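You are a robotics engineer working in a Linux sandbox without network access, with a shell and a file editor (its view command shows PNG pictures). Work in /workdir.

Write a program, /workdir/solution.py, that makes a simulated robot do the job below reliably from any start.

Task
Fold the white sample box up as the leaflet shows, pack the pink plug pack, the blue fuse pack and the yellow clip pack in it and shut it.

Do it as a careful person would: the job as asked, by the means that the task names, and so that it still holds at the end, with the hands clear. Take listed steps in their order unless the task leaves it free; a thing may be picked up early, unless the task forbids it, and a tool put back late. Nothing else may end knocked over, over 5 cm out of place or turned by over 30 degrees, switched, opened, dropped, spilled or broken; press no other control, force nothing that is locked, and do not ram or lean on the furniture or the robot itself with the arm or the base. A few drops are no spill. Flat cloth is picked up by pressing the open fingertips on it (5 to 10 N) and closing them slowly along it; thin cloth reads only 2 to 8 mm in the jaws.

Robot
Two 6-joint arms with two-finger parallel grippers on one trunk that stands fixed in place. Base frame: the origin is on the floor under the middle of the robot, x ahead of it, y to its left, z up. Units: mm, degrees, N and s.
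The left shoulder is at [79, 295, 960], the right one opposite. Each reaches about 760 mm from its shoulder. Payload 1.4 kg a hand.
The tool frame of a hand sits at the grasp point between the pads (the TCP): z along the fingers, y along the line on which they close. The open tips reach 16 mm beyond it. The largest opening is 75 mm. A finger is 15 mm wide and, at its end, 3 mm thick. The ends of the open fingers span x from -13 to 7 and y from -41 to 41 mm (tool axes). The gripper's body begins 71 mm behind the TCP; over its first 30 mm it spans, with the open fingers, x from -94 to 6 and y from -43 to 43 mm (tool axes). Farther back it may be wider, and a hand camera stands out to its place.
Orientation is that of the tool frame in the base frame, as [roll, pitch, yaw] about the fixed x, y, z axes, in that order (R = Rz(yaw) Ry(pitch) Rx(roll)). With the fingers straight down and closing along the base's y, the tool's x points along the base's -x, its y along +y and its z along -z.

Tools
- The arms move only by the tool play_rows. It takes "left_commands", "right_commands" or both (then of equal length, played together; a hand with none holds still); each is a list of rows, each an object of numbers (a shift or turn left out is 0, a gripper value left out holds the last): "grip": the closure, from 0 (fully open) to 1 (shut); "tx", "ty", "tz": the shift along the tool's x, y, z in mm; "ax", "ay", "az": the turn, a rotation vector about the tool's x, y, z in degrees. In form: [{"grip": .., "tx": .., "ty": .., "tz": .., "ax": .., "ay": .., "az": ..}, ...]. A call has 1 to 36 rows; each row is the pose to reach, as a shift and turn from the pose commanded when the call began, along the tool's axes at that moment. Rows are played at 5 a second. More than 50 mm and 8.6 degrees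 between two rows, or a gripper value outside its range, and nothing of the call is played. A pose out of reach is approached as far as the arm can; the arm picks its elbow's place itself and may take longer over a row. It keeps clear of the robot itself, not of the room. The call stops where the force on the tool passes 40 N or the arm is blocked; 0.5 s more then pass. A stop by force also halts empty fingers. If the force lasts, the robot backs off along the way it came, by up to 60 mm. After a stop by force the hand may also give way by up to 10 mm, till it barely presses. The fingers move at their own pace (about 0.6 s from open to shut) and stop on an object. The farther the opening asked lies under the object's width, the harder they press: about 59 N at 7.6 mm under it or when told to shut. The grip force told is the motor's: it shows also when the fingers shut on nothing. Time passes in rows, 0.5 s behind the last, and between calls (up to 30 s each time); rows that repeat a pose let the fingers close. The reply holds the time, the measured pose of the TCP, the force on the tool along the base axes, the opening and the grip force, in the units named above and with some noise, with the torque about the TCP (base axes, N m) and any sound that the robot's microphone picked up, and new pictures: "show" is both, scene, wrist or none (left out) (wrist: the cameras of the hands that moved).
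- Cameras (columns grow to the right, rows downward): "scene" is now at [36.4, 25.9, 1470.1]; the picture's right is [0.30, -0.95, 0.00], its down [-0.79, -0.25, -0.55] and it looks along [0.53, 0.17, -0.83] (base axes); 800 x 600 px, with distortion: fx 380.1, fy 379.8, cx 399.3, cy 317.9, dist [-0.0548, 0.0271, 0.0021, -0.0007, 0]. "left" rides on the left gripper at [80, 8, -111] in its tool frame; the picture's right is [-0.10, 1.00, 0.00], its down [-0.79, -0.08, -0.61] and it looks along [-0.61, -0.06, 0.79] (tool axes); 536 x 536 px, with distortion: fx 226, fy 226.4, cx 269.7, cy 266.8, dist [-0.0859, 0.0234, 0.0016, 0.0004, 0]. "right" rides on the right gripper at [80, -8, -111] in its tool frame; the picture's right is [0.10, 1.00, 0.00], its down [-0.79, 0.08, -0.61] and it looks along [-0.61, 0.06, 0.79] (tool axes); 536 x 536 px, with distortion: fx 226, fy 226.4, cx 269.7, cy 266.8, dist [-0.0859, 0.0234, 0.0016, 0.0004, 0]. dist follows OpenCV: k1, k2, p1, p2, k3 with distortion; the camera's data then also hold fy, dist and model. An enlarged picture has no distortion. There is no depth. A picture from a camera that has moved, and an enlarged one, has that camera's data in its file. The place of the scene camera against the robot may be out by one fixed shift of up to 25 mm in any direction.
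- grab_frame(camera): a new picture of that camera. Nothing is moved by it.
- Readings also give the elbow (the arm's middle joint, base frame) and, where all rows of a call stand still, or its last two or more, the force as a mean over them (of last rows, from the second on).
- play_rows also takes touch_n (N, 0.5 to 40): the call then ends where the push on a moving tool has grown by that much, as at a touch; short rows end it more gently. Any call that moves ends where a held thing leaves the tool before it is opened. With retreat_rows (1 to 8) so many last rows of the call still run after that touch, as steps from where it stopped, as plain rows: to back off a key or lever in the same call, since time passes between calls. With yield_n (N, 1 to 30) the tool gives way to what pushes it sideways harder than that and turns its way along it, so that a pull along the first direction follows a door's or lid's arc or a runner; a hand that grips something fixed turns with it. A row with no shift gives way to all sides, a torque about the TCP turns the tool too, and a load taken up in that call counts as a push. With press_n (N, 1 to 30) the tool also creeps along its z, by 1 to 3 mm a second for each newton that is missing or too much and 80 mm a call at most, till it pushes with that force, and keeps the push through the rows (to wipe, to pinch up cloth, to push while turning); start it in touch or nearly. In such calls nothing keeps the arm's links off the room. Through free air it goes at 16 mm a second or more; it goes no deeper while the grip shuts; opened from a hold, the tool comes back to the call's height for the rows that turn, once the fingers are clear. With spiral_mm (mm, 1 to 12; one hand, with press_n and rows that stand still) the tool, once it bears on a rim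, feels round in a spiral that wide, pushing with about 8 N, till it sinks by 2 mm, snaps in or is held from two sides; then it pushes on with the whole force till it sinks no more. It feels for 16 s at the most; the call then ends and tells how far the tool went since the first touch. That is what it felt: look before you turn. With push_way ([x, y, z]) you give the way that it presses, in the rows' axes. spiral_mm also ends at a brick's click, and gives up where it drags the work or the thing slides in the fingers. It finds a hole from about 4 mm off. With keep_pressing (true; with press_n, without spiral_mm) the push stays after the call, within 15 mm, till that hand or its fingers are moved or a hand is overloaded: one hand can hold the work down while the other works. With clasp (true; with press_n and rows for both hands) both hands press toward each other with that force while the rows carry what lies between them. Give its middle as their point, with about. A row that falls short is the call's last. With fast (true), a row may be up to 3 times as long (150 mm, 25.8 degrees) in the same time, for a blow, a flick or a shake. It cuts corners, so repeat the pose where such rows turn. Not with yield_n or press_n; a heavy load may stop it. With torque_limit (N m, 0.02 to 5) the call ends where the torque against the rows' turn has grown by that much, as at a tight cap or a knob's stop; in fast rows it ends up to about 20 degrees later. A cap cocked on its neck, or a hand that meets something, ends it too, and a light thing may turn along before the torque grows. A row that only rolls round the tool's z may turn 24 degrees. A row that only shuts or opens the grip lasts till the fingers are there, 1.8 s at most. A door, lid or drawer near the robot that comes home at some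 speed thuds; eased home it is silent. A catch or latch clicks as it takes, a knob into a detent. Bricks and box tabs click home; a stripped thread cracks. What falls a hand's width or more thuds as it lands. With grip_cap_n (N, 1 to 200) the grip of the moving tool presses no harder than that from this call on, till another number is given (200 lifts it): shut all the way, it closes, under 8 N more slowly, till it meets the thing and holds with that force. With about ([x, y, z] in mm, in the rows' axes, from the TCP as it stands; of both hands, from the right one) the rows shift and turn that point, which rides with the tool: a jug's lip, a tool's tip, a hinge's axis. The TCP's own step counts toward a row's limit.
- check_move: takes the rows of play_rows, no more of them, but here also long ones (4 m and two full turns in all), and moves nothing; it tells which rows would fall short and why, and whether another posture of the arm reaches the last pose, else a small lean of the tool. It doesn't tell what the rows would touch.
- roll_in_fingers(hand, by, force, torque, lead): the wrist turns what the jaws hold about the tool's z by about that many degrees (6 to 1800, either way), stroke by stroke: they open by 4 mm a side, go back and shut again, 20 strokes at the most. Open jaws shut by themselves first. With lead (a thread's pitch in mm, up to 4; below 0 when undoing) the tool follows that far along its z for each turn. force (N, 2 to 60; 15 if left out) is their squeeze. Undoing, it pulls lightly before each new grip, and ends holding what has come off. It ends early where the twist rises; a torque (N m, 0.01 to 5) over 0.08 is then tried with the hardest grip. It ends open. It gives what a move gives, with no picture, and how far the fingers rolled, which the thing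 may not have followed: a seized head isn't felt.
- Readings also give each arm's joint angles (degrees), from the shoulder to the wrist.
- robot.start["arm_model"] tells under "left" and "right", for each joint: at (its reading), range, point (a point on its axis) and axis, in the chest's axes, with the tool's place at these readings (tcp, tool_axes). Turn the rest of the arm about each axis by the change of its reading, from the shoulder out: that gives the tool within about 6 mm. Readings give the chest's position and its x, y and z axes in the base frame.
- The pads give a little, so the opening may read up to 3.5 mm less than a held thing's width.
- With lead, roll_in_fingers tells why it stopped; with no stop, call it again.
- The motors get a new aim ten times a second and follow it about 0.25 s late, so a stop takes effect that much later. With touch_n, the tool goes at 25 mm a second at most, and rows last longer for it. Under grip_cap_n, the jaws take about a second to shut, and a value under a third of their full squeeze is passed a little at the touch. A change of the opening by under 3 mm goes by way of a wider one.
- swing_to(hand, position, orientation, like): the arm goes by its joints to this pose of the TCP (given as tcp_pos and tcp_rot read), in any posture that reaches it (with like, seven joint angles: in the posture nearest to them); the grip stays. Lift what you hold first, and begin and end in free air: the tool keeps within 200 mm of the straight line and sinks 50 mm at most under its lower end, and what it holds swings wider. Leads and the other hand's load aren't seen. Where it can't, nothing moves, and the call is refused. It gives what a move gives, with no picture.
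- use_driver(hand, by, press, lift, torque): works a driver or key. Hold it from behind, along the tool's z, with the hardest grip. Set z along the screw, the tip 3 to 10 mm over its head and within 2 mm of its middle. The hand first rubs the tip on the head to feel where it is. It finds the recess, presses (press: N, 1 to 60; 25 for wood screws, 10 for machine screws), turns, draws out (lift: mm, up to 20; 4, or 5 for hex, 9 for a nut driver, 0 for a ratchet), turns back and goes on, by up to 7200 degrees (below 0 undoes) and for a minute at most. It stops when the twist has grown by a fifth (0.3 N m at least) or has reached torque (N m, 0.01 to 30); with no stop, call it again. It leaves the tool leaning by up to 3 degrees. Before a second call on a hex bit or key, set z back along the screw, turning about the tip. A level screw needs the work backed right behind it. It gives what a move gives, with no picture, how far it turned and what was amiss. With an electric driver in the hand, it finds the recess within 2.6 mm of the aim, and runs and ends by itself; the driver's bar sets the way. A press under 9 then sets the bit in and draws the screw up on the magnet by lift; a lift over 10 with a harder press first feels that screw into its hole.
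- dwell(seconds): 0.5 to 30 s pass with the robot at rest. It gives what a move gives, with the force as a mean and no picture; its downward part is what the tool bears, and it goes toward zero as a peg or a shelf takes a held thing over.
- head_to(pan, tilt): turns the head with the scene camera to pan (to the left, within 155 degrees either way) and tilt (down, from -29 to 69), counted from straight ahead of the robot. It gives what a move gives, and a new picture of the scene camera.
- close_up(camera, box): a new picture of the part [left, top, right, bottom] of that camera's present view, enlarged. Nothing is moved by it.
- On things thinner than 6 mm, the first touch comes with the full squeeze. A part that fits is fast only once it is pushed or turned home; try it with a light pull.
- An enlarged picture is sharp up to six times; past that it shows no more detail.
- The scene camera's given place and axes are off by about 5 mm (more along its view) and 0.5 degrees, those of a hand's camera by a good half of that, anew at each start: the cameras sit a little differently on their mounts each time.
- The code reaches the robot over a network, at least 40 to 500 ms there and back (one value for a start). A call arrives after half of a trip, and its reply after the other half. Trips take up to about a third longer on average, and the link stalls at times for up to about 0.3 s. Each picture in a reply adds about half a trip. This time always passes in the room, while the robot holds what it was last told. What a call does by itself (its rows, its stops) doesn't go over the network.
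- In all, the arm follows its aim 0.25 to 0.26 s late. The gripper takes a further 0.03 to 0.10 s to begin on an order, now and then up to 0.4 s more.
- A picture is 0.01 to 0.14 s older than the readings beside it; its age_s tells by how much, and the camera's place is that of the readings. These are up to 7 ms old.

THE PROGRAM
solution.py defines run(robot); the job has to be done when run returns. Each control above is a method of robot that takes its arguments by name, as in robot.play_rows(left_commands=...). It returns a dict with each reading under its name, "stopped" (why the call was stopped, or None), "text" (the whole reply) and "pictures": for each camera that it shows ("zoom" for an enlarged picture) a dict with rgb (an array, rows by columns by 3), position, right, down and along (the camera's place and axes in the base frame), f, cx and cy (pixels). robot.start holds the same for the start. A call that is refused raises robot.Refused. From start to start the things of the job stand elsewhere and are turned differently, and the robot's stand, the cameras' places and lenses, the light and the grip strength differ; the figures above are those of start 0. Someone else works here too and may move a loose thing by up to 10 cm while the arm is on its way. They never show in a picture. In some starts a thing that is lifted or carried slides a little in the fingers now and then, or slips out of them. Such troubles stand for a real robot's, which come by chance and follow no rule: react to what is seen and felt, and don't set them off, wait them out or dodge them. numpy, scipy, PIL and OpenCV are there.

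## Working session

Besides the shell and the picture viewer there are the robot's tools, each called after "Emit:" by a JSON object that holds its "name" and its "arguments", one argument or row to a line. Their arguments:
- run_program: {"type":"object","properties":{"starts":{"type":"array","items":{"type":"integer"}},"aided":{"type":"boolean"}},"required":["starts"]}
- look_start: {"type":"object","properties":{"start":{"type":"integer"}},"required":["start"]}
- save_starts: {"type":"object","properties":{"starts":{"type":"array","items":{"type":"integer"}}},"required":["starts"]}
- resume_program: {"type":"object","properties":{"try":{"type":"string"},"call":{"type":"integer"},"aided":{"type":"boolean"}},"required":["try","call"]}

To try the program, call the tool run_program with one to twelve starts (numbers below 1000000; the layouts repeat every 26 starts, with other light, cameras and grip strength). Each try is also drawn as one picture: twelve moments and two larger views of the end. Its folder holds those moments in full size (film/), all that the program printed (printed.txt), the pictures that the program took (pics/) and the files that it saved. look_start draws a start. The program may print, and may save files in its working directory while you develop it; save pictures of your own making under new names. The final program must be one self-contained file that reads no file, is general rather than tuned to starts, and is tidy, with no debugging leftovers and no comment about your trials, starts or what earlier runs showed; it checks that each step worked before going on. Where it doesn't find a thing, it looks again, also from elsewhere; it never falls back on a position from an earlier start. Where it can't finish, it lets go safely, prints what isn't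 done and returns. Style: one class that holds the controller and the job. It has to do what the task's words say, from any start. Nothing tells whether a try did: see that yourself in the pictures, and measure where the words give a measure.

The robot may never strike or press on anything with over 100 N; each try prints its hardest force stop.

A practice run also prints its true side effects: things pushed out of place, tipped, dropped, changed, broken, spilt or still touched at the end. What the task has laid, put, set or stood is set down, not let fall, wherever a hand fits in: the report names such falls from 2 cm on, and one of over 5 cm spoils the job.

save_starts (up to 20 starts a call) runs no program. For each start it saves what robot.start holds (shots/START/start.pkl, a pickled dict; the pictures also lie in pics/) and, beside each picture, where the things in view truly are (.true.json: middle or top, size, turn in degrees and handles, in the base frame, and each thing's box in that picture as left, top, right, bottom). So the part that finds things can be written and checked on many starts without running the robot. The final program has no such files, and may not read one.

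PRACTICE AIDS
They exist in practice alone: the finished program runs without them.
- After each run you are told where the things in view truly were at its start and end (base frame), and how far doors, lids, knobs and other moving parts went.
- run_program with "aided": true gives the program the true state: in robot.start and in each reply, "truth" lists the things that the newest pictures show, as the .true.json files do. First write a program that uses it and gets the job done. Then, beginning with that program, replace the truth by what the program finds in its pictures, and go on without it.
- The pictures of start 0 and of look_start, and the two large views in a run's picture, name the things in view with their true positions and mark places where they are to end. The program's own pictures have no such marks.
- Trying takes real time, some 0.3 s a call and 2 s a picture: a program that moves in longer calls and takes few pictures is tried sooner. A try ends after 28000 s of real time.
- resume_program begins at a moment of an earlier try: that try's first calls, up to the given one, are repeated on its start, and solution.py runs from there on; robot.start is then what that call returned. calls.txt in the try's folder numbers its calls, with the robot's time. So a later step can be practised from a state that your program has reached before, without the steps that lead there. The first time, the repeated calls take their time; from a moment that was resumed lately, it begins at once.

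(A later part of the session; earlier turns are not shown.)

```bash
cd /workdir; ls; cat /tmp/vt6.out | tail -30; wc -l src/*
```

```text
a_.py
b
ba.pkl
ba.py
ba2.py
build.py
cal2.py
core.py
dev.py
dry.py
dry2.py
ed.py
exp
gf.py
k.py
kin.py
lg
lk.py
log.txt
mont.py
off.py
pics
pl.py
rect.py
replay.py
runs
shots
solution.py
sq
sqz.py
src
src_ctx10
src_ctx11
src_ctx12
src_ctx6
src_ctx7
src_ctx9
st.py
start0
stiff.py
tf
tl
top.py
tr
tw.py
vt.py
vt2.py
vt3.py
vt4.py
vt5.py
vt6.py
wm
   284 src/00_head.py
   165 src/10_arm.py
   127 src/15_room.py
   278 src/20_see.py
   205 src/25_look.py
    71 src/30_hold.py
    85 src/35_shift.py
   119 src/40_fold.py
    93 src/45_ears.py
    92 src/50_front.py
   199 src/60_packs.py
    59 src/70_lid.py
    42 src/80_job.py
   148 src/90_dev.py
  1967 total
```

```bash
cd /workdir; cat src/00_head* src/10_arm*
```

```text
"""Fold the white sample box, pack the three packs in it and shut it.

Frames: "base" is the robot's; "table" lies in the table top where the flat blank was first seen; "box" rides
on the underside of the box's floor, with y toward the lid and z up. Units are mm, degrees and N.
"""
from functools import cache
from itertools import product

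import cv2
import numpy as np
from numpy.linalg import inv, norm
from scipy.ndimage import map_coordinates
from scipy.optimize import least_squares
from scipy.spatial.distance import cdist
from scipy.spatial.transform import Rotation

HANDS = ("left", "right")

# The arm's links, and its joints' ranges from the shoulder to the wrist.
SHOULDER_OUT, UPPER_ARM, FOREARM, ELBOW_BEND, WRIST_LINK = 20.0, 264.0, 252.2, 13.76, 74.0
WRIST_TO_TCP = np.array([44.0, 0.0, 166.3])
JOINT_LOW = np.array([-140.0, -88.0, 26.0, -88.0, -88.0, -118.0])
JOINT_HIGH = np.array([140.0, 118.0, 175.0, 88.0, 88.0, 118.0])
JOINT_STIFFNESS = np.array([70.0, 70.0, 45.0, 12.5, 10.5, 10.5])  # N m / rad
JOINT_LAG = np.array([0.16, 0.32, 0.28, 0.24, 0.3, 0.27])  # by which friction keeps a joint short of its aim
MOST_GIVE = 102.0  # a call that ends with the hand much farther than this from its aim counts as blocked
PASSING_GIVE = 160.0
MOST_ROWS = 36
ELBOW_STEPS = (9.0, 18.0)  # a row's most for a stretched and for a bent elbow; faster, its friction reads as a force
DOWN = np.diag([-1.0, 1.0, -1.0])
TRUNK_FRONT, TRUNK_TOP = 168.0, 875.0
LEAFLET_LEAN, TABLE_SIDE = 28.0, 80.0
FULL_OPENING = 75.0
TIP = 16.0  # how far the fingertips reach beyond the TCP
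FINGER_BACK = (-22.0, 0.0, 0.0)  # a point between the fingers' slanted backs

# The blank: each panel's parent, a point on its crease, the crease's axis, and its outline when flat.
CARD = 3.0
CREASE_MOMENT = 1.55  # N mm that bend one mm of crease
PANELS = {
    "floor": (None, (0, 0), (1, 0), [(-71.5, -61.5), (71.5, -61.5), (71.5, 61.5), (-71.5, 61.5)]),
    "front": ("floor", (0, -61.5), (-1, 0), [(-72.8, -61.5), (-72.8, -104.6), (72.8, -104.6), (72.8, -61.5)]),
    "rim": ("front", (0, -104.6), (-1, 0), [(-68.7, -104.6), (-68.7, -111.3), (68.7, -111.3), (68.7, -104.6)]),
    "inner": ("rim", (0, -111.3), (-1, 0),
              [(-68.7, -111.3), (-66, -151.1), (-56.7, -151.1), (-54.7, -154), (-23.7, -154), (-21.7, -151.1),
               (21.7, -151.1), (23.7, -154), (54.7, -154), (56.7, -151.1), (66, -151.1), (68.7, -111.3)]),
    "back": ("floor", (0, 61.5), (1, 0), [(71.5, 61.5), (71.5, 104.7), (-71.5, 104.7), (-71.5, 61.5)]),
    "lid": ("back", (0, 104.7), (1, 0), [(67, 104.7), (67, 217.6), (-67, 217.6), (-67, 104.7)]),
    "flap": ("lid", (0, 217.6), (1, 0), [(62.3, 217.6), (50.7, 252), (-50.7, 252), (-62.3, 217.6)]),
}
for _side, _s in (("far", 1), ("near", -1)):
    for _name, _parent, _point, _axis, _outline in (
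            ("side", "floor", (71.5, 0), (0, -1), [(71.5, -58.2), (114.5, -58.2), (114.5, 58.2), (71.5, 58.2)]),
            ("front ear", _side + " side", (94, -58.2), (-1, 0),
             [(75.6, -58.2), (75.6, -113), (103, -113), (112.6, -93), (112.6, -58.2)]),
            ("back ear", _side + " side", (94, 58.2), (1, 0),
             [(112.6, 58.2), (112.6, 88), (103, 108.4), (75.6, 108.4), (75.6, 58.2)]),
            ("wing", "lid", (67, 161), (0, -1),
             [(67, 111), (74, 112.7), (80, 116.8), (87, 123.7), (94, 134.7), (102, 149), (102, 197.2), (67, 210.2)])):
        PANELS[_side + " " + _name] = (_parent, (_s * _point[0], _point[1]), (_axis[0], _s * _axis[1]),
                                       [(_s * x, y) for x, y in _outline][::_s])
SLOTS = [[(x, -56.5), (x, -52), (x + 37, -52), (x + 37, -56.5)] for x in (-57.5, 20.5)]

# The packs: each one's size, and two mixes of red, green and blue that are both large for its colour alone.
PACKS = {"pink plug pack": ((62, 36, 19), [(2, -2, 0), (0, -5, 6)]),
         "blue fuse pack": ((50, 30, 18), [(-1, 0, 1), (0, -2, 2)]),
         "yellow clip pack": ((55, 40, 19), [(0, 0.8, -0.8), (-2, 3, 0)])}
# Where they go in the box, each with its turn; mirrored will do as well. They have to leave room for the wings and flap.
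BERTHS = {"pink plug pack": (25, 23, 0), "blue fuse pack": (26, -23, 0), "yellow clip pack": (-36, 3, 90)}
STOWAGE = [(-63.5, -48), (63.5, -48), (63.5, 56), (-63.5, 56)]
CROWDED_BEYOND, CROWD_HEIGHT = 320.0, 75.0  # this far before the blank's floor, other things stand among the packs
CORNERS = np.array(list(product((-1, 1), repeat=3)))

# How light things look; two that are only one step apart may look alike.
CUT, BACKGROUND, STEEP, LEVEL = range(4)

# Pinching a panel: its width and the places along its crease that suit; the forces down, inward and of the grip.
PINCHES = {"near side": (43, (0, 22, -22, 45, -45)), "far side": (43, (0, 22, -22, 45, -45)),
           "near wing": (35, (-10, 3, -27)), "far wing": (35, (10, -3, 27)),
           "flap": (34.4, (0, 20, -20, 38, -38)), "rim": (46.5, (0,))}
PINCH_PUSH, PINCH_PULL, PINCH_GRIP = 22.0, 10.0, 15.0
TILTS = (0, 15, -15, 30, -30)
EAR_SWEEPS = {"far back ear": 153.0, "near back ear": 147.0, "far front ear": 138.0, "near front ear": 138.0}

# Strokes across a crease: the inner fingertip's place (outward, up), the inward roll, the opening, the push (inward,
# down), how near the hand has to come, and how many seconds it stays.
LOOSELY = 99.0


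def by_outer_tip(out, up, roll, opening, *others):
    return out - opening * np.cos(np.radians(roll)), up - opening * np.sin(np.radians(roll)), roll, opening, *others


def by_flap(back, rise, flap, off, opening, *others):
    """A row with the outer fingertip some way off the flap, at some angles of the back wall, the lid's rise and the flap."""
    tip = np.exp(1j * np.radians([90, back, 180 - rise, 180 - rise + flap])) @ [1.5, 43.2, 112.9, 21.5 - (1.5 + off) * 1j]
    return by_outer_tip(-123 - tip.real, tip.imag, rise - 65, opening, *others)


# The front wall: feeling for the table; getting under the wall's end and lifting it; pushing that end over or, if it is
# bent far, taking it between the fingers; squeezing the two walls together; pulling the inner one down into the slots.
FEEL_TABLE = [(108, 25, -45, 0, 0, 0, LOOSELY, 0), (101, 10, -45, 0, 0, 0, 3, 0), (101, 0, -45, 0, 0, 2, LOOSELY, 0)]
WEDGE = [(99, 3.7, -45, 0, 0, 0, 1.7, 0), (81, 4.2, -45, 0, 1, 0, 6, 0), (66, 20, -45, 0, 2.5, -1.5, 12, 0),
         (56, 38, -42, 0, 3, -1.5, 10, 0), (46, 50, -38, 0, 2, -1.5, 10, 0), (31, 61, -34, 0, 2, -1, 10, 0),
         (14, 68, -30, 0, 2, 0, 10, 0), (-4, 68, -28, 0, 2.5, 1, 6, 1), (20, 68, -30, 0, 0, 0, LOOSELY, 0),
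         (64, 62, -35, 0, 0, 0, LOOSELY, 0)]
PUSH_OVER = [(70, 58, -35, 0, 0, 0, LOOSELY, 0), (31, 59, -34, 10, 1, 0, 8, 0), (14, 66, -29, 20, 1.5, 0, 8, 0),
             (-2, 67, -24, 25, 2, 1, 5, 0), (-13, 64, -22, 25, 3, 2.5, 4, 0), (-17, 56, -22, 25, 3, 7, LOOSELY, 0)]
TUCK = [by_outer_tip(*row) for row in (
    (4, 39, -20, 25, 2, 8, LOOSELY, 1), (3.5, 34, -17, 25, 2, 8, LOOSELY, 1), (3.5, 28, -10, 28.2, 2, 8, LOOSELY, 6),
    (3.5, 19, 0, 28.2, 1.5, 7, LOOSELY, 6), (3.5, 6, 0, 28.2, 1, 4, 4, 0.6))]
FORK = [by_outer_tip(*row) for row in (
    (85, 50, -48, 20, 0, 0, LOOSELY, 0), (58, 20, -50, 20, 0, 0, 3, 0), (40, 27, -50, 20, 1, 0, 8, 0),
    (25, 33, -50, 20, 1.5, 0, 9, 0), (14, 35, -50, 20, 2.5, 0, 9, 0), (5, 35, -48, 30, 4, 0, 4, 0),
    (3, 36, -35, 30, 5, 0, LOOSELY, 0), (3, 37, -18, 22, 4.5, 2, LOOSELY, 0.6), (3, 35, 0, 18, 4, 8, LOOSELY, 20),
    (3.5, 20, 0, 20, 2, 6, LOOSELY, 0.6), (3.5, 6, 0, 20, 1, 4, 4, 0.6))]
ASTRIDE = [by_outer_tip(*row) for row in ((10, 66, 0, 40, 0, 0, LOOSELY, 0), (8, 7, 0, 36, 0, 0, 3, 0))]
SQUEEZE = [by_outer_tip(*row) for row in (
    (2.5, 6, 0, 17, 0, 0, LOOSELY, 0.6), (-3, 6, 0, 0, 0, 0, LOOSELY, 1.6), (4, 7, 0, 16, 0, 0, LOOSELY, 0.6),
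    (5, 25, 0, 18, 0, 0, 4, 0))]
PULL_DOWN = [(-3, 25, 0, 0, 0, 0, LOOSELY, 1.4), (-3, 16, 0, 0, 0, 12, LOOSELY, 0.4), (-3, 7, 0, 0, 0, 24, LOOSELY, 2)]
LEAVE_WALL = [by_outer_tip(*row) for row in (
    (-3, 7, 0, 0, 0, 12, LOOSELY, 1), (-3, 7, 0, 0, 0, 1, LOOSELY, 0), (10, 9, 0, 32, 0, 0, LOOSELY, 0.6),
    (14, 64, 0, 55, 0, 0, LOOSELY, 0))]
PRESS_RIM = [(-5, 58, 0, 0, 0, 0, 1.5, 0), (-5, 50, 0, 0, 0, 0, 1.5, 0), (-5, 46, 0, 0, 0, 2, LOOSELY, 0),
             (-5, 46, 0, 0, 0, 10, LOOSELY, 0.4), (-5, 46, 0, 0, 0, 20, LOOSELY, 1), (-5, 60, 0, 0, 0, 0, LOOSELY, 0)]

# The lid. The right hand tips the box by its front wall, keeps it from sliding, and then takes the lid's corner
# between its fingertips to fold the flap in. The left hand gets under the lid, turns it over, and then backs the box.
CLAMP = [(-17, 62, 0, 27, 0, 0, LOOSELY, 0), (-17, 52, 0, 27, 0, 0, 2.5, 0), (-17, 27, 0, 27, 0, 0, 3, 0),
         (-3.3, 27, 0, 0, 0, 0, LOOSELY, 1)]
TIP_BOX = [(3.4, 31, -14, 0, 0, -1.5, LOOSELY, 0)]
HOLD_BOX = [(-3.3, 27, 0, 0, 0, 0, 2, 0), (-3.3, 27, 0, 0, 0, 12, LOOSELY, 0)]
STOP_FRONT = [by_outer_tip(*row) for row in (
    (-3.3, 27, 0, 0, 1.5, 0, LOOSELY, 0), (2, 27, 0, 24, 1, 0, LOOSELY, 0.6), (2, 40, -5, 28, 1, 0, LOOSELY, 0),
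    (2.5, 38, -25, 38, 1.5, 0, LOOSELY, 0), (3.5, 35, -48, 36, 1.5, 0, LOOSELY, 0), (3.5, 35, -48, 22, 1.5, 0, LOOSELY, 0.4))]
UNDER_LID = [(188, 44, -45, 0, 0, 0, LOOSELY, 0), (180, 10, -45, 0, 0, 0, 4, 0), (130, 14, -45, 0, 0, 0, 9, 0),
             (122, 45, -45, 0, 0, -1.5, 9, 0)]
LIFT_LID = [(102, 76, -45, 0, 1, -1, 9, 0), (74, 94, -43, 0, 1, -1, 9, 0), (44, 101, -40, 0, 1.5, 0, 9, 0),
            (10, 102, -40, 0, 2, 0, 6, 0), (-12, 100, -42, 0, 2, 0.5, 6, 2), (50, 94, -42, 0, 0, 0, LOOSELY, 0),
            (88, 70, -45, 0, 0, 0, LOOSELY, 0), (140, 55, -45, 0, 0, 0, LOOSELY, 0)]
UNDER_BACK = [(140, 44, -45, 0, 0, 0, LOOSELY, 0), (80, 14, -45, 0, 0, 0, 6, 0), (28, 14, -45, 0, 0.5, 0, 4, 0),
              (24, 24, -45, 0, 1, -2, LOOSELY, 0)]
LIFT_BACK = [(20, 27, -43, 0, 4, -4, 4, 0), (12, 31, -38, 0, 5, -2, 4, 0), (4, 34, -30, 0, 6, 0, 3, 6),
             (40, 22, -45, 0, 0, 0, LOOSELY, 0), (140, 40, -45, 0, 0, 0, LOOSELY, 0)]
TURN_LID = [(165, 55, -45, 0, 0, 0, LOOSELY, 0), (112, 58, -45, 0, 0, 0, LOOSELY, 0), (88, 92, -43, 0, 0.5, 0, 9, 0),
            (54, 116, -40, 0, 1, 0, 9, 0), (6, 127, -40, 0, 1.5, 0, 9, 0), (-28, 124, -42, 0, 2, 1, 6, 0),
            (-54, 112, -34, 0, 1.5, 1.5, 9, 0), (-70, 92, -28, 0, 1, 2, 3.5, 0)]
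STOP_BACK = [(-62, 112, -28, 0, 0, 0, LOOSELY, 0), (30, 100, -12, 0, 0, 0, LOOSELY, 0), (30, 8, -8, 0, 0, 0, 3, 0),
             (12, 4, -8, 0, 0, 0, 2, 0), (12, -2, -8, 0, 0, 3, LOOSELY, 0), (12, 0, -8, 0, 0, 15, LOOSELY, 0)]
TAKE_FLAP = [by_outer_tip(34, 50, -48, 22, 0, 0, LOOSELY, 0), (30, 110, -45, 22, 0, 0, LOOSELY, 0),
             by_flap(91, 32, 58, 22, 34, 0, 0, LOOSELY, 0), by_flap(91, 32, 58, 9, 34, 0, 0, 2, 0),
             by_flap(91, 32, 64, 0, 34, 1.3, 2.2, LOOSELY, 0)]
FOLD_FLAP = [by_flap(89, 31, 74, 0, 34, 2.2, 2.5, 3, 0), by_flap(86, 28, 87, 0, 30.5, 3.2, 2.6, 3, 0),
             by_flap(86, 25, 98, 0, 27, 4, 2.6, 2.5, 0), by_flap(86, 21, 107, 0, 27, 4.8, 2.4, 2, 0),
             by_flap(86, 17, 107, 0, 27, 4.8, 2.2, 2.5, 0), by_flap(86, 13.5, 104, 0, 27, 4.2, 2, LOOSELY, 0)]
PRESS_LID = [by_outer_tip(*row) for row in (
    (-9, 48, -38, 30.5, 1, 2, LOOSELY, 0), (-6.5, 47, -25, 34, 0, 2.5, 3, 0), (-6.5, 46.5, -10, 34, 0, 4, LOOSELY, 0),
    (-6.5, 46, 2.5, 34, 0, 9, LOOSELY, 3), (-6.5, 46, 2.5, 34, 0, 0, LOOSELY, 0), (-6.5, 75, 0, 34, 0, 0, LOOSELY, 0))]

# Who works at which crease and which way round; the rows and the spots on the table that a step needs room for.
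AT_FRONT, AT_BACK = ("right", "front", 1), ("left", "back", -1)
STRADDLES = {"front": ({AT_FRONT: [WEDGE[0], PUSH_OVER[3], FORK[1], TUCK[4], PRESS_RIM[0]]},
                       [(0, -140, 5), (0, -165, 5), (0, -182, 20), (0, 25, 0)]),
             "lid": ({AT_FRONT: [CLAMP[0], TAKE_FLAP[1], TAKE_FLAP[2], FOLD_FLAP[-1], PRESS_LID[-1]],
                      AT_BACK: [UNDER_LID[0], TURN_LID[4], TURN_LID[-1], STOP_BACK[1], STOP_BACK[-1]]}, [(0, 75, 0)])}


class Stuck(Exception):
    """A step that could not be done."""


class Astray(Stuck):
    """An attempt that was broken off; it may be made again after a new look."""


def other(hand):
    return HANDS[hand == "left"]


def turn(axis, angles):
    """The rotation about x, y or z by an angle, or by each of many."""
    k, angles = "xyz".index(axis), np.radians(angles)
    i, j = (k + 1) % 3, (k + 2) % 3
    matrix = np.zeros(np.shape(angles) + (3, 3))
    matrix[..., k, k], matrix[..., i, i], matrix[..., j, j] = 1.0, np.cos(angles), np.cos(angles)
    matrix[..., j, i], matrix[..., i, j] = np.sin(angles), -np.sin(angles)
    return matrix


def pose(position=(0, 0, 0), rotation=np.eye(3)):
    position, rotation = np.asarray(position, float), np.asarray(rotation, float)
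    matrix = np.zeros(np.broadcast_shapes(position.shape[:-1], rotation.shape[:-2]) + (4, 4))
    matrix[..., :3, :3], matrix[..., :3, 3], matrix[..., 3, 3] = rotation, position, 1.0
    return matrix


def from_step(step):
    """The pose of a shift and a rotation vector."""
    step = np.array(step, float)
    return pose(step[..., :3], Rotation.from_rotvec(step[..., 3:], degrees=True).as_matrix())


def to_step(matrix):
    return np.concatenate([matrix[..., :3, 3], Rotation.from_matrix(matrix[..., :3, :3]).as_rotvec(degrees=True)], -1)


def placed(points, rotation, point_in_tool):
    """The tool poses that bring a point of the tool to given points."""
    return pose(np.asarray(points, float) - (rotation @ np.asarray(point_in_tool, float)[..., None])[..., 0], rotation)


def apply(matrix, points):
    return np.asarray(points, float) @ matrix[:3, :3].T + matrix[:3, 3]


def unit(vectors):
    vectors = np.asarray(vectors, float)
    return vectors / np.maximum(norm(vectors, axis=-1, keepdims=True), 1e-9)


def moved_by(matrices, points):
    """Some points, as each of many poses moves them."""
    return np.asarray(points, float) @ np.swapaxes(matrices[..., :3, :3], -1, -2) + matrices[..., None, :3, 3]


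def borders(outline):
    """The lines (a, b, c) around an outline's convex hull, with ax + by + c below zero inside."""
    corners = cv2.convexHull(np.float32(outline)[:, :2].copy())[:, 0].astype(float)
    normals = unit(np.roll(corners, -1, 0) - corners)[:, ::-1] * [1, -1]
    return np.c_[normals, -(corners * normals).sum(1)]


def outside(outline, points):
    """How far points lie outside an outline's convex hull, seen from above."""
    lines = borders(outline)
    return (points[..., :2] @ lines[:, :2].T + lines[:, 2]).max(-1)


def apart(one, other):
    """How unlike two poses are, with a degree weighed like a millimetre."""
    return norm(to_step(inv(one) @ other))


# Out of the scene camera's view; from there the left hand's camera sees the box from its end.
PARKED = {"left": pose([320, 400, 1000], turn("z", -64) @ turn("y", -40) @ DOWN),
          "right": pose([230, -430, 1000], turn("z", 42) @ DOWN)}


class BoxJob:
    """The controller and the job."""

    def __init__(self, robot):
        self.robot = robot
        self.reading = robot.start
        chest = np.array(robot.start["chest position"])
        self.shoulder = {h: chest + [*robot.start["arm_model"][h]["point"][0][:2], 0.0] for h in HANDS}
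        self.command = {h: self.read_pose(h) for h in HANDS}
        self.aimed = {h: self.inverse(h, self.command[h]) for h in HANDS}
        self.lead = {h: np.zeros(6) for h in HANDS}
        self.sag = {h: np.zeros(6) for h in HANDS}
        self.opening = {h: FULL_OPENING for h in HANDS}
        self.holder = None
        self.unsure = set()
        self.joint_error = {h: np.zeros(6) for h in HANDS}
        self.arm_base = {h: pose() for h in HANDS}
        self.mount = {h: inv(self.read_pose(h)) @ self.camera_pose(robot.start["pictures"][h]) for h in HANDS}
        self.mount_error = {h: np.zeros(6) for h in HANDS}
        self.sightings = {h: [] for h in HANDS}
        self.sighted_at = {}
        self.tip_rays = {}
        self.lens = dict(robot.start["pictures"])
        self.scene_base = pose()
        self.table = pose()
        self.box = pose()
        self.leaflet = pose()
        self.angle = dict.fromkeys(PANELS, 0.0)
        self.ground = self.box_points()
        self.packs = {}
        self.set_down = set()
        self.clear = 0.0
        self.clicks = 0
        self.setbacks = 0

    # ---------------------------------------------------------------- the arms

    def read_pose(self, hand):
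        roll, pitch, yaw = self.reading[hand + "_tcp_rot"]
        return pose(self.reading[hand + "_tcp_pos"], turn("z", yaw) @ turn("y", pitch) @ turn("x", roll))

    def forward(self, hand, joints):
        """The tool's pose in the base frame at these joint angles."""
        q = np.radians(joints)
        upper, fore, wrist = q[..., 1], q[..., 1] + q[..., 2] - np.radians(ELBOW_BEND), q[..., 1:4].sum(-1)
        out = SHOULDER_OUT + UPPER_ARM * np.sin(upper) + FOREARM * np.sin(fore) + WRIST_LINK * np.sin(wrist)
        up = UPPER_ARM * np.cos(upper) + FOREARM * np.cos(fore) + WRIST_LINK * np.cos(wrist)
        rotation = (turn("z", joints[..., 0]) @ turn("y", np.degrees(wrist)) @ turn("x", joints[..., 4])
                    @ turn("z", joints[..., 5]))
        centre = self.shoulder[hand] + np.stack([out * np.cos(q[..., 0]), out * np.sin(q[..., 0]), up], -1)
        return pose(centre + rotation @ WRIST_TO_TCP, rotation)

    def inverse(self, hand, poses):
        """The joint angles for poses in the base frame; out of reach, the elbow leaves its range."""
        x, z = poses[..., :3, 0], poses[..., :3, 2]
        centre = poses[..., :3, 3] - poses[..., :3, :3] @ WRIST_TO_TCP - self.shoulder[hand]
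        swing = np.arctan2(centre[..., 1], centre[..., 0])
        radial = np.stack([np.cos(swing), np.sin(swing), 0 * swing], -1)
        across = np.cross([0, 0, 1], radial)
        wrist = np.arctan2((z * radial).sum(-1), z[..., 2]) % (2 * np.pi)
        lean = -np.arcsin(np.clip((z * across).sum(-1), -1, 1))
        unrolled = unit(np.cross(across, z))
        roll = np.arctan2((np.cross(unrolled, x) * z).sum(-1), (unrolled * x).sum(-1))
        out = (centre * radial).sum(-1) - SHOULDER_OUT - WRIST_LINK * np.sin(wrist)
        up = centre[..., 2] - WRIST_LINK * np.cos(wrist)
        stretch = (out ** 2 + up ** 2 - UPPER_ARM ** 2 - FOREARM ** 2) / (2 * UPPER_ARM * FOREARM)
        bend = np.arccos(np.clip(stretch, -1, 1)) - np.arccosh(np.maximum(stretch, 1))
        upper = np.arctan2(out, up) - np.arctan2(FOREARM * np.sin(bend), UPPER_ARM + FOREARM * np.cos(bend))
        elbow = bend + np.radians(ELBOW_BEND)
        return np.degrees(np.stack([swing, upper, elbow, wrist - upper - elbow, lean, roll], -1))

    def true_pose(self, hand, read):
        """Where the tool truly is in the table frame when the motors read this pose."""
        return self.arm_base[hand] @ self.forward(hand, self.inverse(hand, read) + self.joint_error[hand])

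    def joints_for(self, hand, poses):
        return self.inverse(hand, inv(self.arm_base[hand]) @ poses) - self.joint_error[hand]

    @staticmethod
    def within_range(joints, margin):
        """The nearest joint angles that the arm can take; an overstretched arm is drawn in along itself."""
        joints = joints + np.maximum(JOINT_LOW[2] + margin - joints[..., 2:3], 0) * [0, -0.49, 1, -0.51, 0, 0]
        return np.clip(joints, JOINT_LOW + margin, JOINT_HIGH - margin)

    def where(self, hand):
        return self.true_pose(hand, self.read_pose(hand))

    def aim(self, hand):
        return self.arm_base[hand] @ self.forward(hand, self.aimed[hand] + self.joint_error[hand])

    def force(self, hand):
        """The force on the tool along the box's axes."""
        force = self.reading.get(hand + "_mean force") or self.reading[hand + "_wrist_force"]
        return (self.table @ self.box)[:3, :3].T @ force

    def pushing(self, hand, tools, forces, point_in_tool=(0, 0, TIP), most=MOST_GIVE):
        """The poses to ask for so that the soft arm stays at poses and pushes with forces, both in the box frame."""
        frame = inv(self.box) @ self.arm_base[hand]
        joints = self.inverse(hand, inv(frame) @ tools)
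        nudged = frame @ self.forward(hand, joints[..., None, :] + np.vstack([np.zeros(6), np.eye(6)]) * 0.01)
        tips = nudged[..., :3, 3] + (nudged[..., :3, :3] * np.asarray(point_in_tool)[..., None, None, :]).sum(-1)
        levers = (tips[..., 1:, :] - tips[..., :1, :]) / 1000 / np.radians(0.01)
        turns = (levers * np.asarray(forces, float)[..., None, :]).sum(-1) / JOINT_STIFFNESS
        give = 950 * norm((levers * turns[..., None]).sum(-2), axis=-1, keepdims=True)
        return frame @ self.forward(hand, joints + np.degrees(turns) / np.maximum(give / most, 1))

    @staticmethod
    def spread(start, poses, step, angle=7.0):
        """Poses along straight lines through the given ones, at most a row apart."""
        rows = []
        for goal in poses:
            whole = to_step(inv(start) @ goal)
            count = max(1, int(np.ceil(max(norm(whole[:3]) / step, norm(whole[3:]) / angle) - 0.05)))
            rows += list(start @ from_step(np.outer(np.arange(1, count + 1) / count, whole)))
            start = goal
        return rows

    def rows_for(self, hand, tools, step, openings):
        """The motor poses and grips of the rows that lead through poses in the box frame.

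        The motors are asked for a little more than the aim, against sag and friction; the last aim and lead are
        returned too.
        """
        rows, grips, last, aimed, lead = [self.command[hand]], [], self.aim(hand), self.aimed[hand], self.lead[hand]
        for tool, width in zip(self.box @ np.array(tools), np.broadcast_to(openings, len(tools))):
            for joints in self.within_range(self.joints_for(hand, np.array(self.spread(last, [tool], step))), 0.5):
                parts = 1 + int(abs(joints - aimed)[2] / np.interp(joints[2], (40, 80), ELBOW_STEPS))
                for change in [(joints - aimed) / parts] * parts:
                    aimed = aimed + change
                    lead = lead + (JOINT_LAG * np.sign(change) - self.sag[hand] - lead) * (1 - np.exp(-abs(change)))
                    rows += self.spread(rows[-1], [self.forward(hand, aimed + lead)], 47.0, 8.1)
            grips, last = grips + [1 - float(width) / FULL_OPENING] * (len(rows) - 1 - len(grips)), tool
        return rows[1:], grips, aimed, lead

    def move(self, hand, tools, step=30.0, opening=None, rest=0, **options):
        """Lead a hand through poses in the box frame, with one opening or one for each; False if it was stopped."""
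        rows, grips, aimed, lead = self.rows_for(hand, list(tools) or [inv(self.box) @ self.aim(hand)], step,
                                                 self.opening[hand] if opening is None else opening)
        rows, grips = np.array(rows + rows[-1:] * rest), grips + grips[-1:] * rest
        self.opening[hand] = (1 - grips[-1]) * FULL_OPENING
        for first in range(0, len(rows), MOST_ROWS):
            steps = to_step(inv(self.command[hand]) @ rows[first:first + MOST_ROWS]).tolist()
            commands = [dict(zip(("tx", "ty", "tz", "ax", "ay", "az"), s), grip=g) for s, g in zip(steps, grips[first:])]
            self.reading = self.robot.play_rows(**{hand + "_commands": commands}, **options)
            self.clicks += self.reading["text"].count("click")
            self.command[hand], self.aimed[hand], self.lead[hand] = rows[first:first + MOST_ROWS][-1], aimed, lead
            for halted in HANDS if self.reading["stopped"] else [hand] * (hand + " hand out of reach" in self.reading["text"]):
                self.commanded(halted, self.read_pose(halted))
                self.unsure.add(halted)
            if self.reading["stopped"]:
                return False
        return True

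    def push(self, hand, *course, **options):
        """Move a hand, and break the attempt off if it is stopped."""
        if not self.move(hand, *course, **options):
            raise Astray("the %s hand was stopped" % hand)

    def wait(self, seconds):
        self.reading = self.robot.dwell(seconds=seconds)

    def commanded(self, hand, command):
        self.command[hand], self.lead[hand] = command, -self.sag[hand]
        self.aimed[hand] = self.inverse(hand, command) + self.sag[hand]

    def swing(self, hand, goal):
        """Go by the joints to a pose in the base frame; False if the arm finds no way."""
        angles = Rotation.from_matrix(goal[:3, :3]).as_euler("xyz", degrees=True)
        try:
            self.reading = self.robot.swing_to(hand=hand, position=goal[:3, 3].tolist(), orientation=angles.tolist())
        except self.robot.Refused:
            return False
        self.commanded(hand, self.read_pose(hand) if self.reading["stopped"] else goal)
        self.unsure.discard(hand)
        return True

    def regain(self, hand):
        """After a stop it isn't known which pose the rows count from; set it anew, a little higher."""
        for _ in range(3):
            joints = self.within_range(self.inverse(hand, pose([0, 0, 10]) @ self.read_pose(hand)), 3)
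            if self.swing(hand, self.forward(hand, joints)):
                return
            self.move(hand, [pose([0, 0, 30]) @ inv(self.box) @ self.where(hand)])

    def tip(self, hand):
        """Where the middle between a hand's fingertips is in the box frame."""
        return apply(inv(self.box) @ self.where(hand), (0, 0, TIP))

    def settle(self, hand, within):
        """In free air, learn how the arm sags, and make up for what the fingertips are still off their aim."""
        for attempt in range(5):
            short = np.clip(self.aimed[hand] - self.inverse(hand, self.read_pose(hand)), -1, 1)
            off = norm(apply(inv(self.box) @ self.aim(hand), (0, 0, TIP)) - self.tip(hand))
            self.sag[hand] = self.sag[hand] - 0.25 * short * (attempt == 0 and hand not in self.unsure)
            if off < within:
                return
            if off > 20 or hand in self.unsure:
                raise Astray("the %s hand did not get to its place" % hand)
            self.lead[hand] = self.lead[hand] + 0.8 * short
            self.move(hand, [])
```

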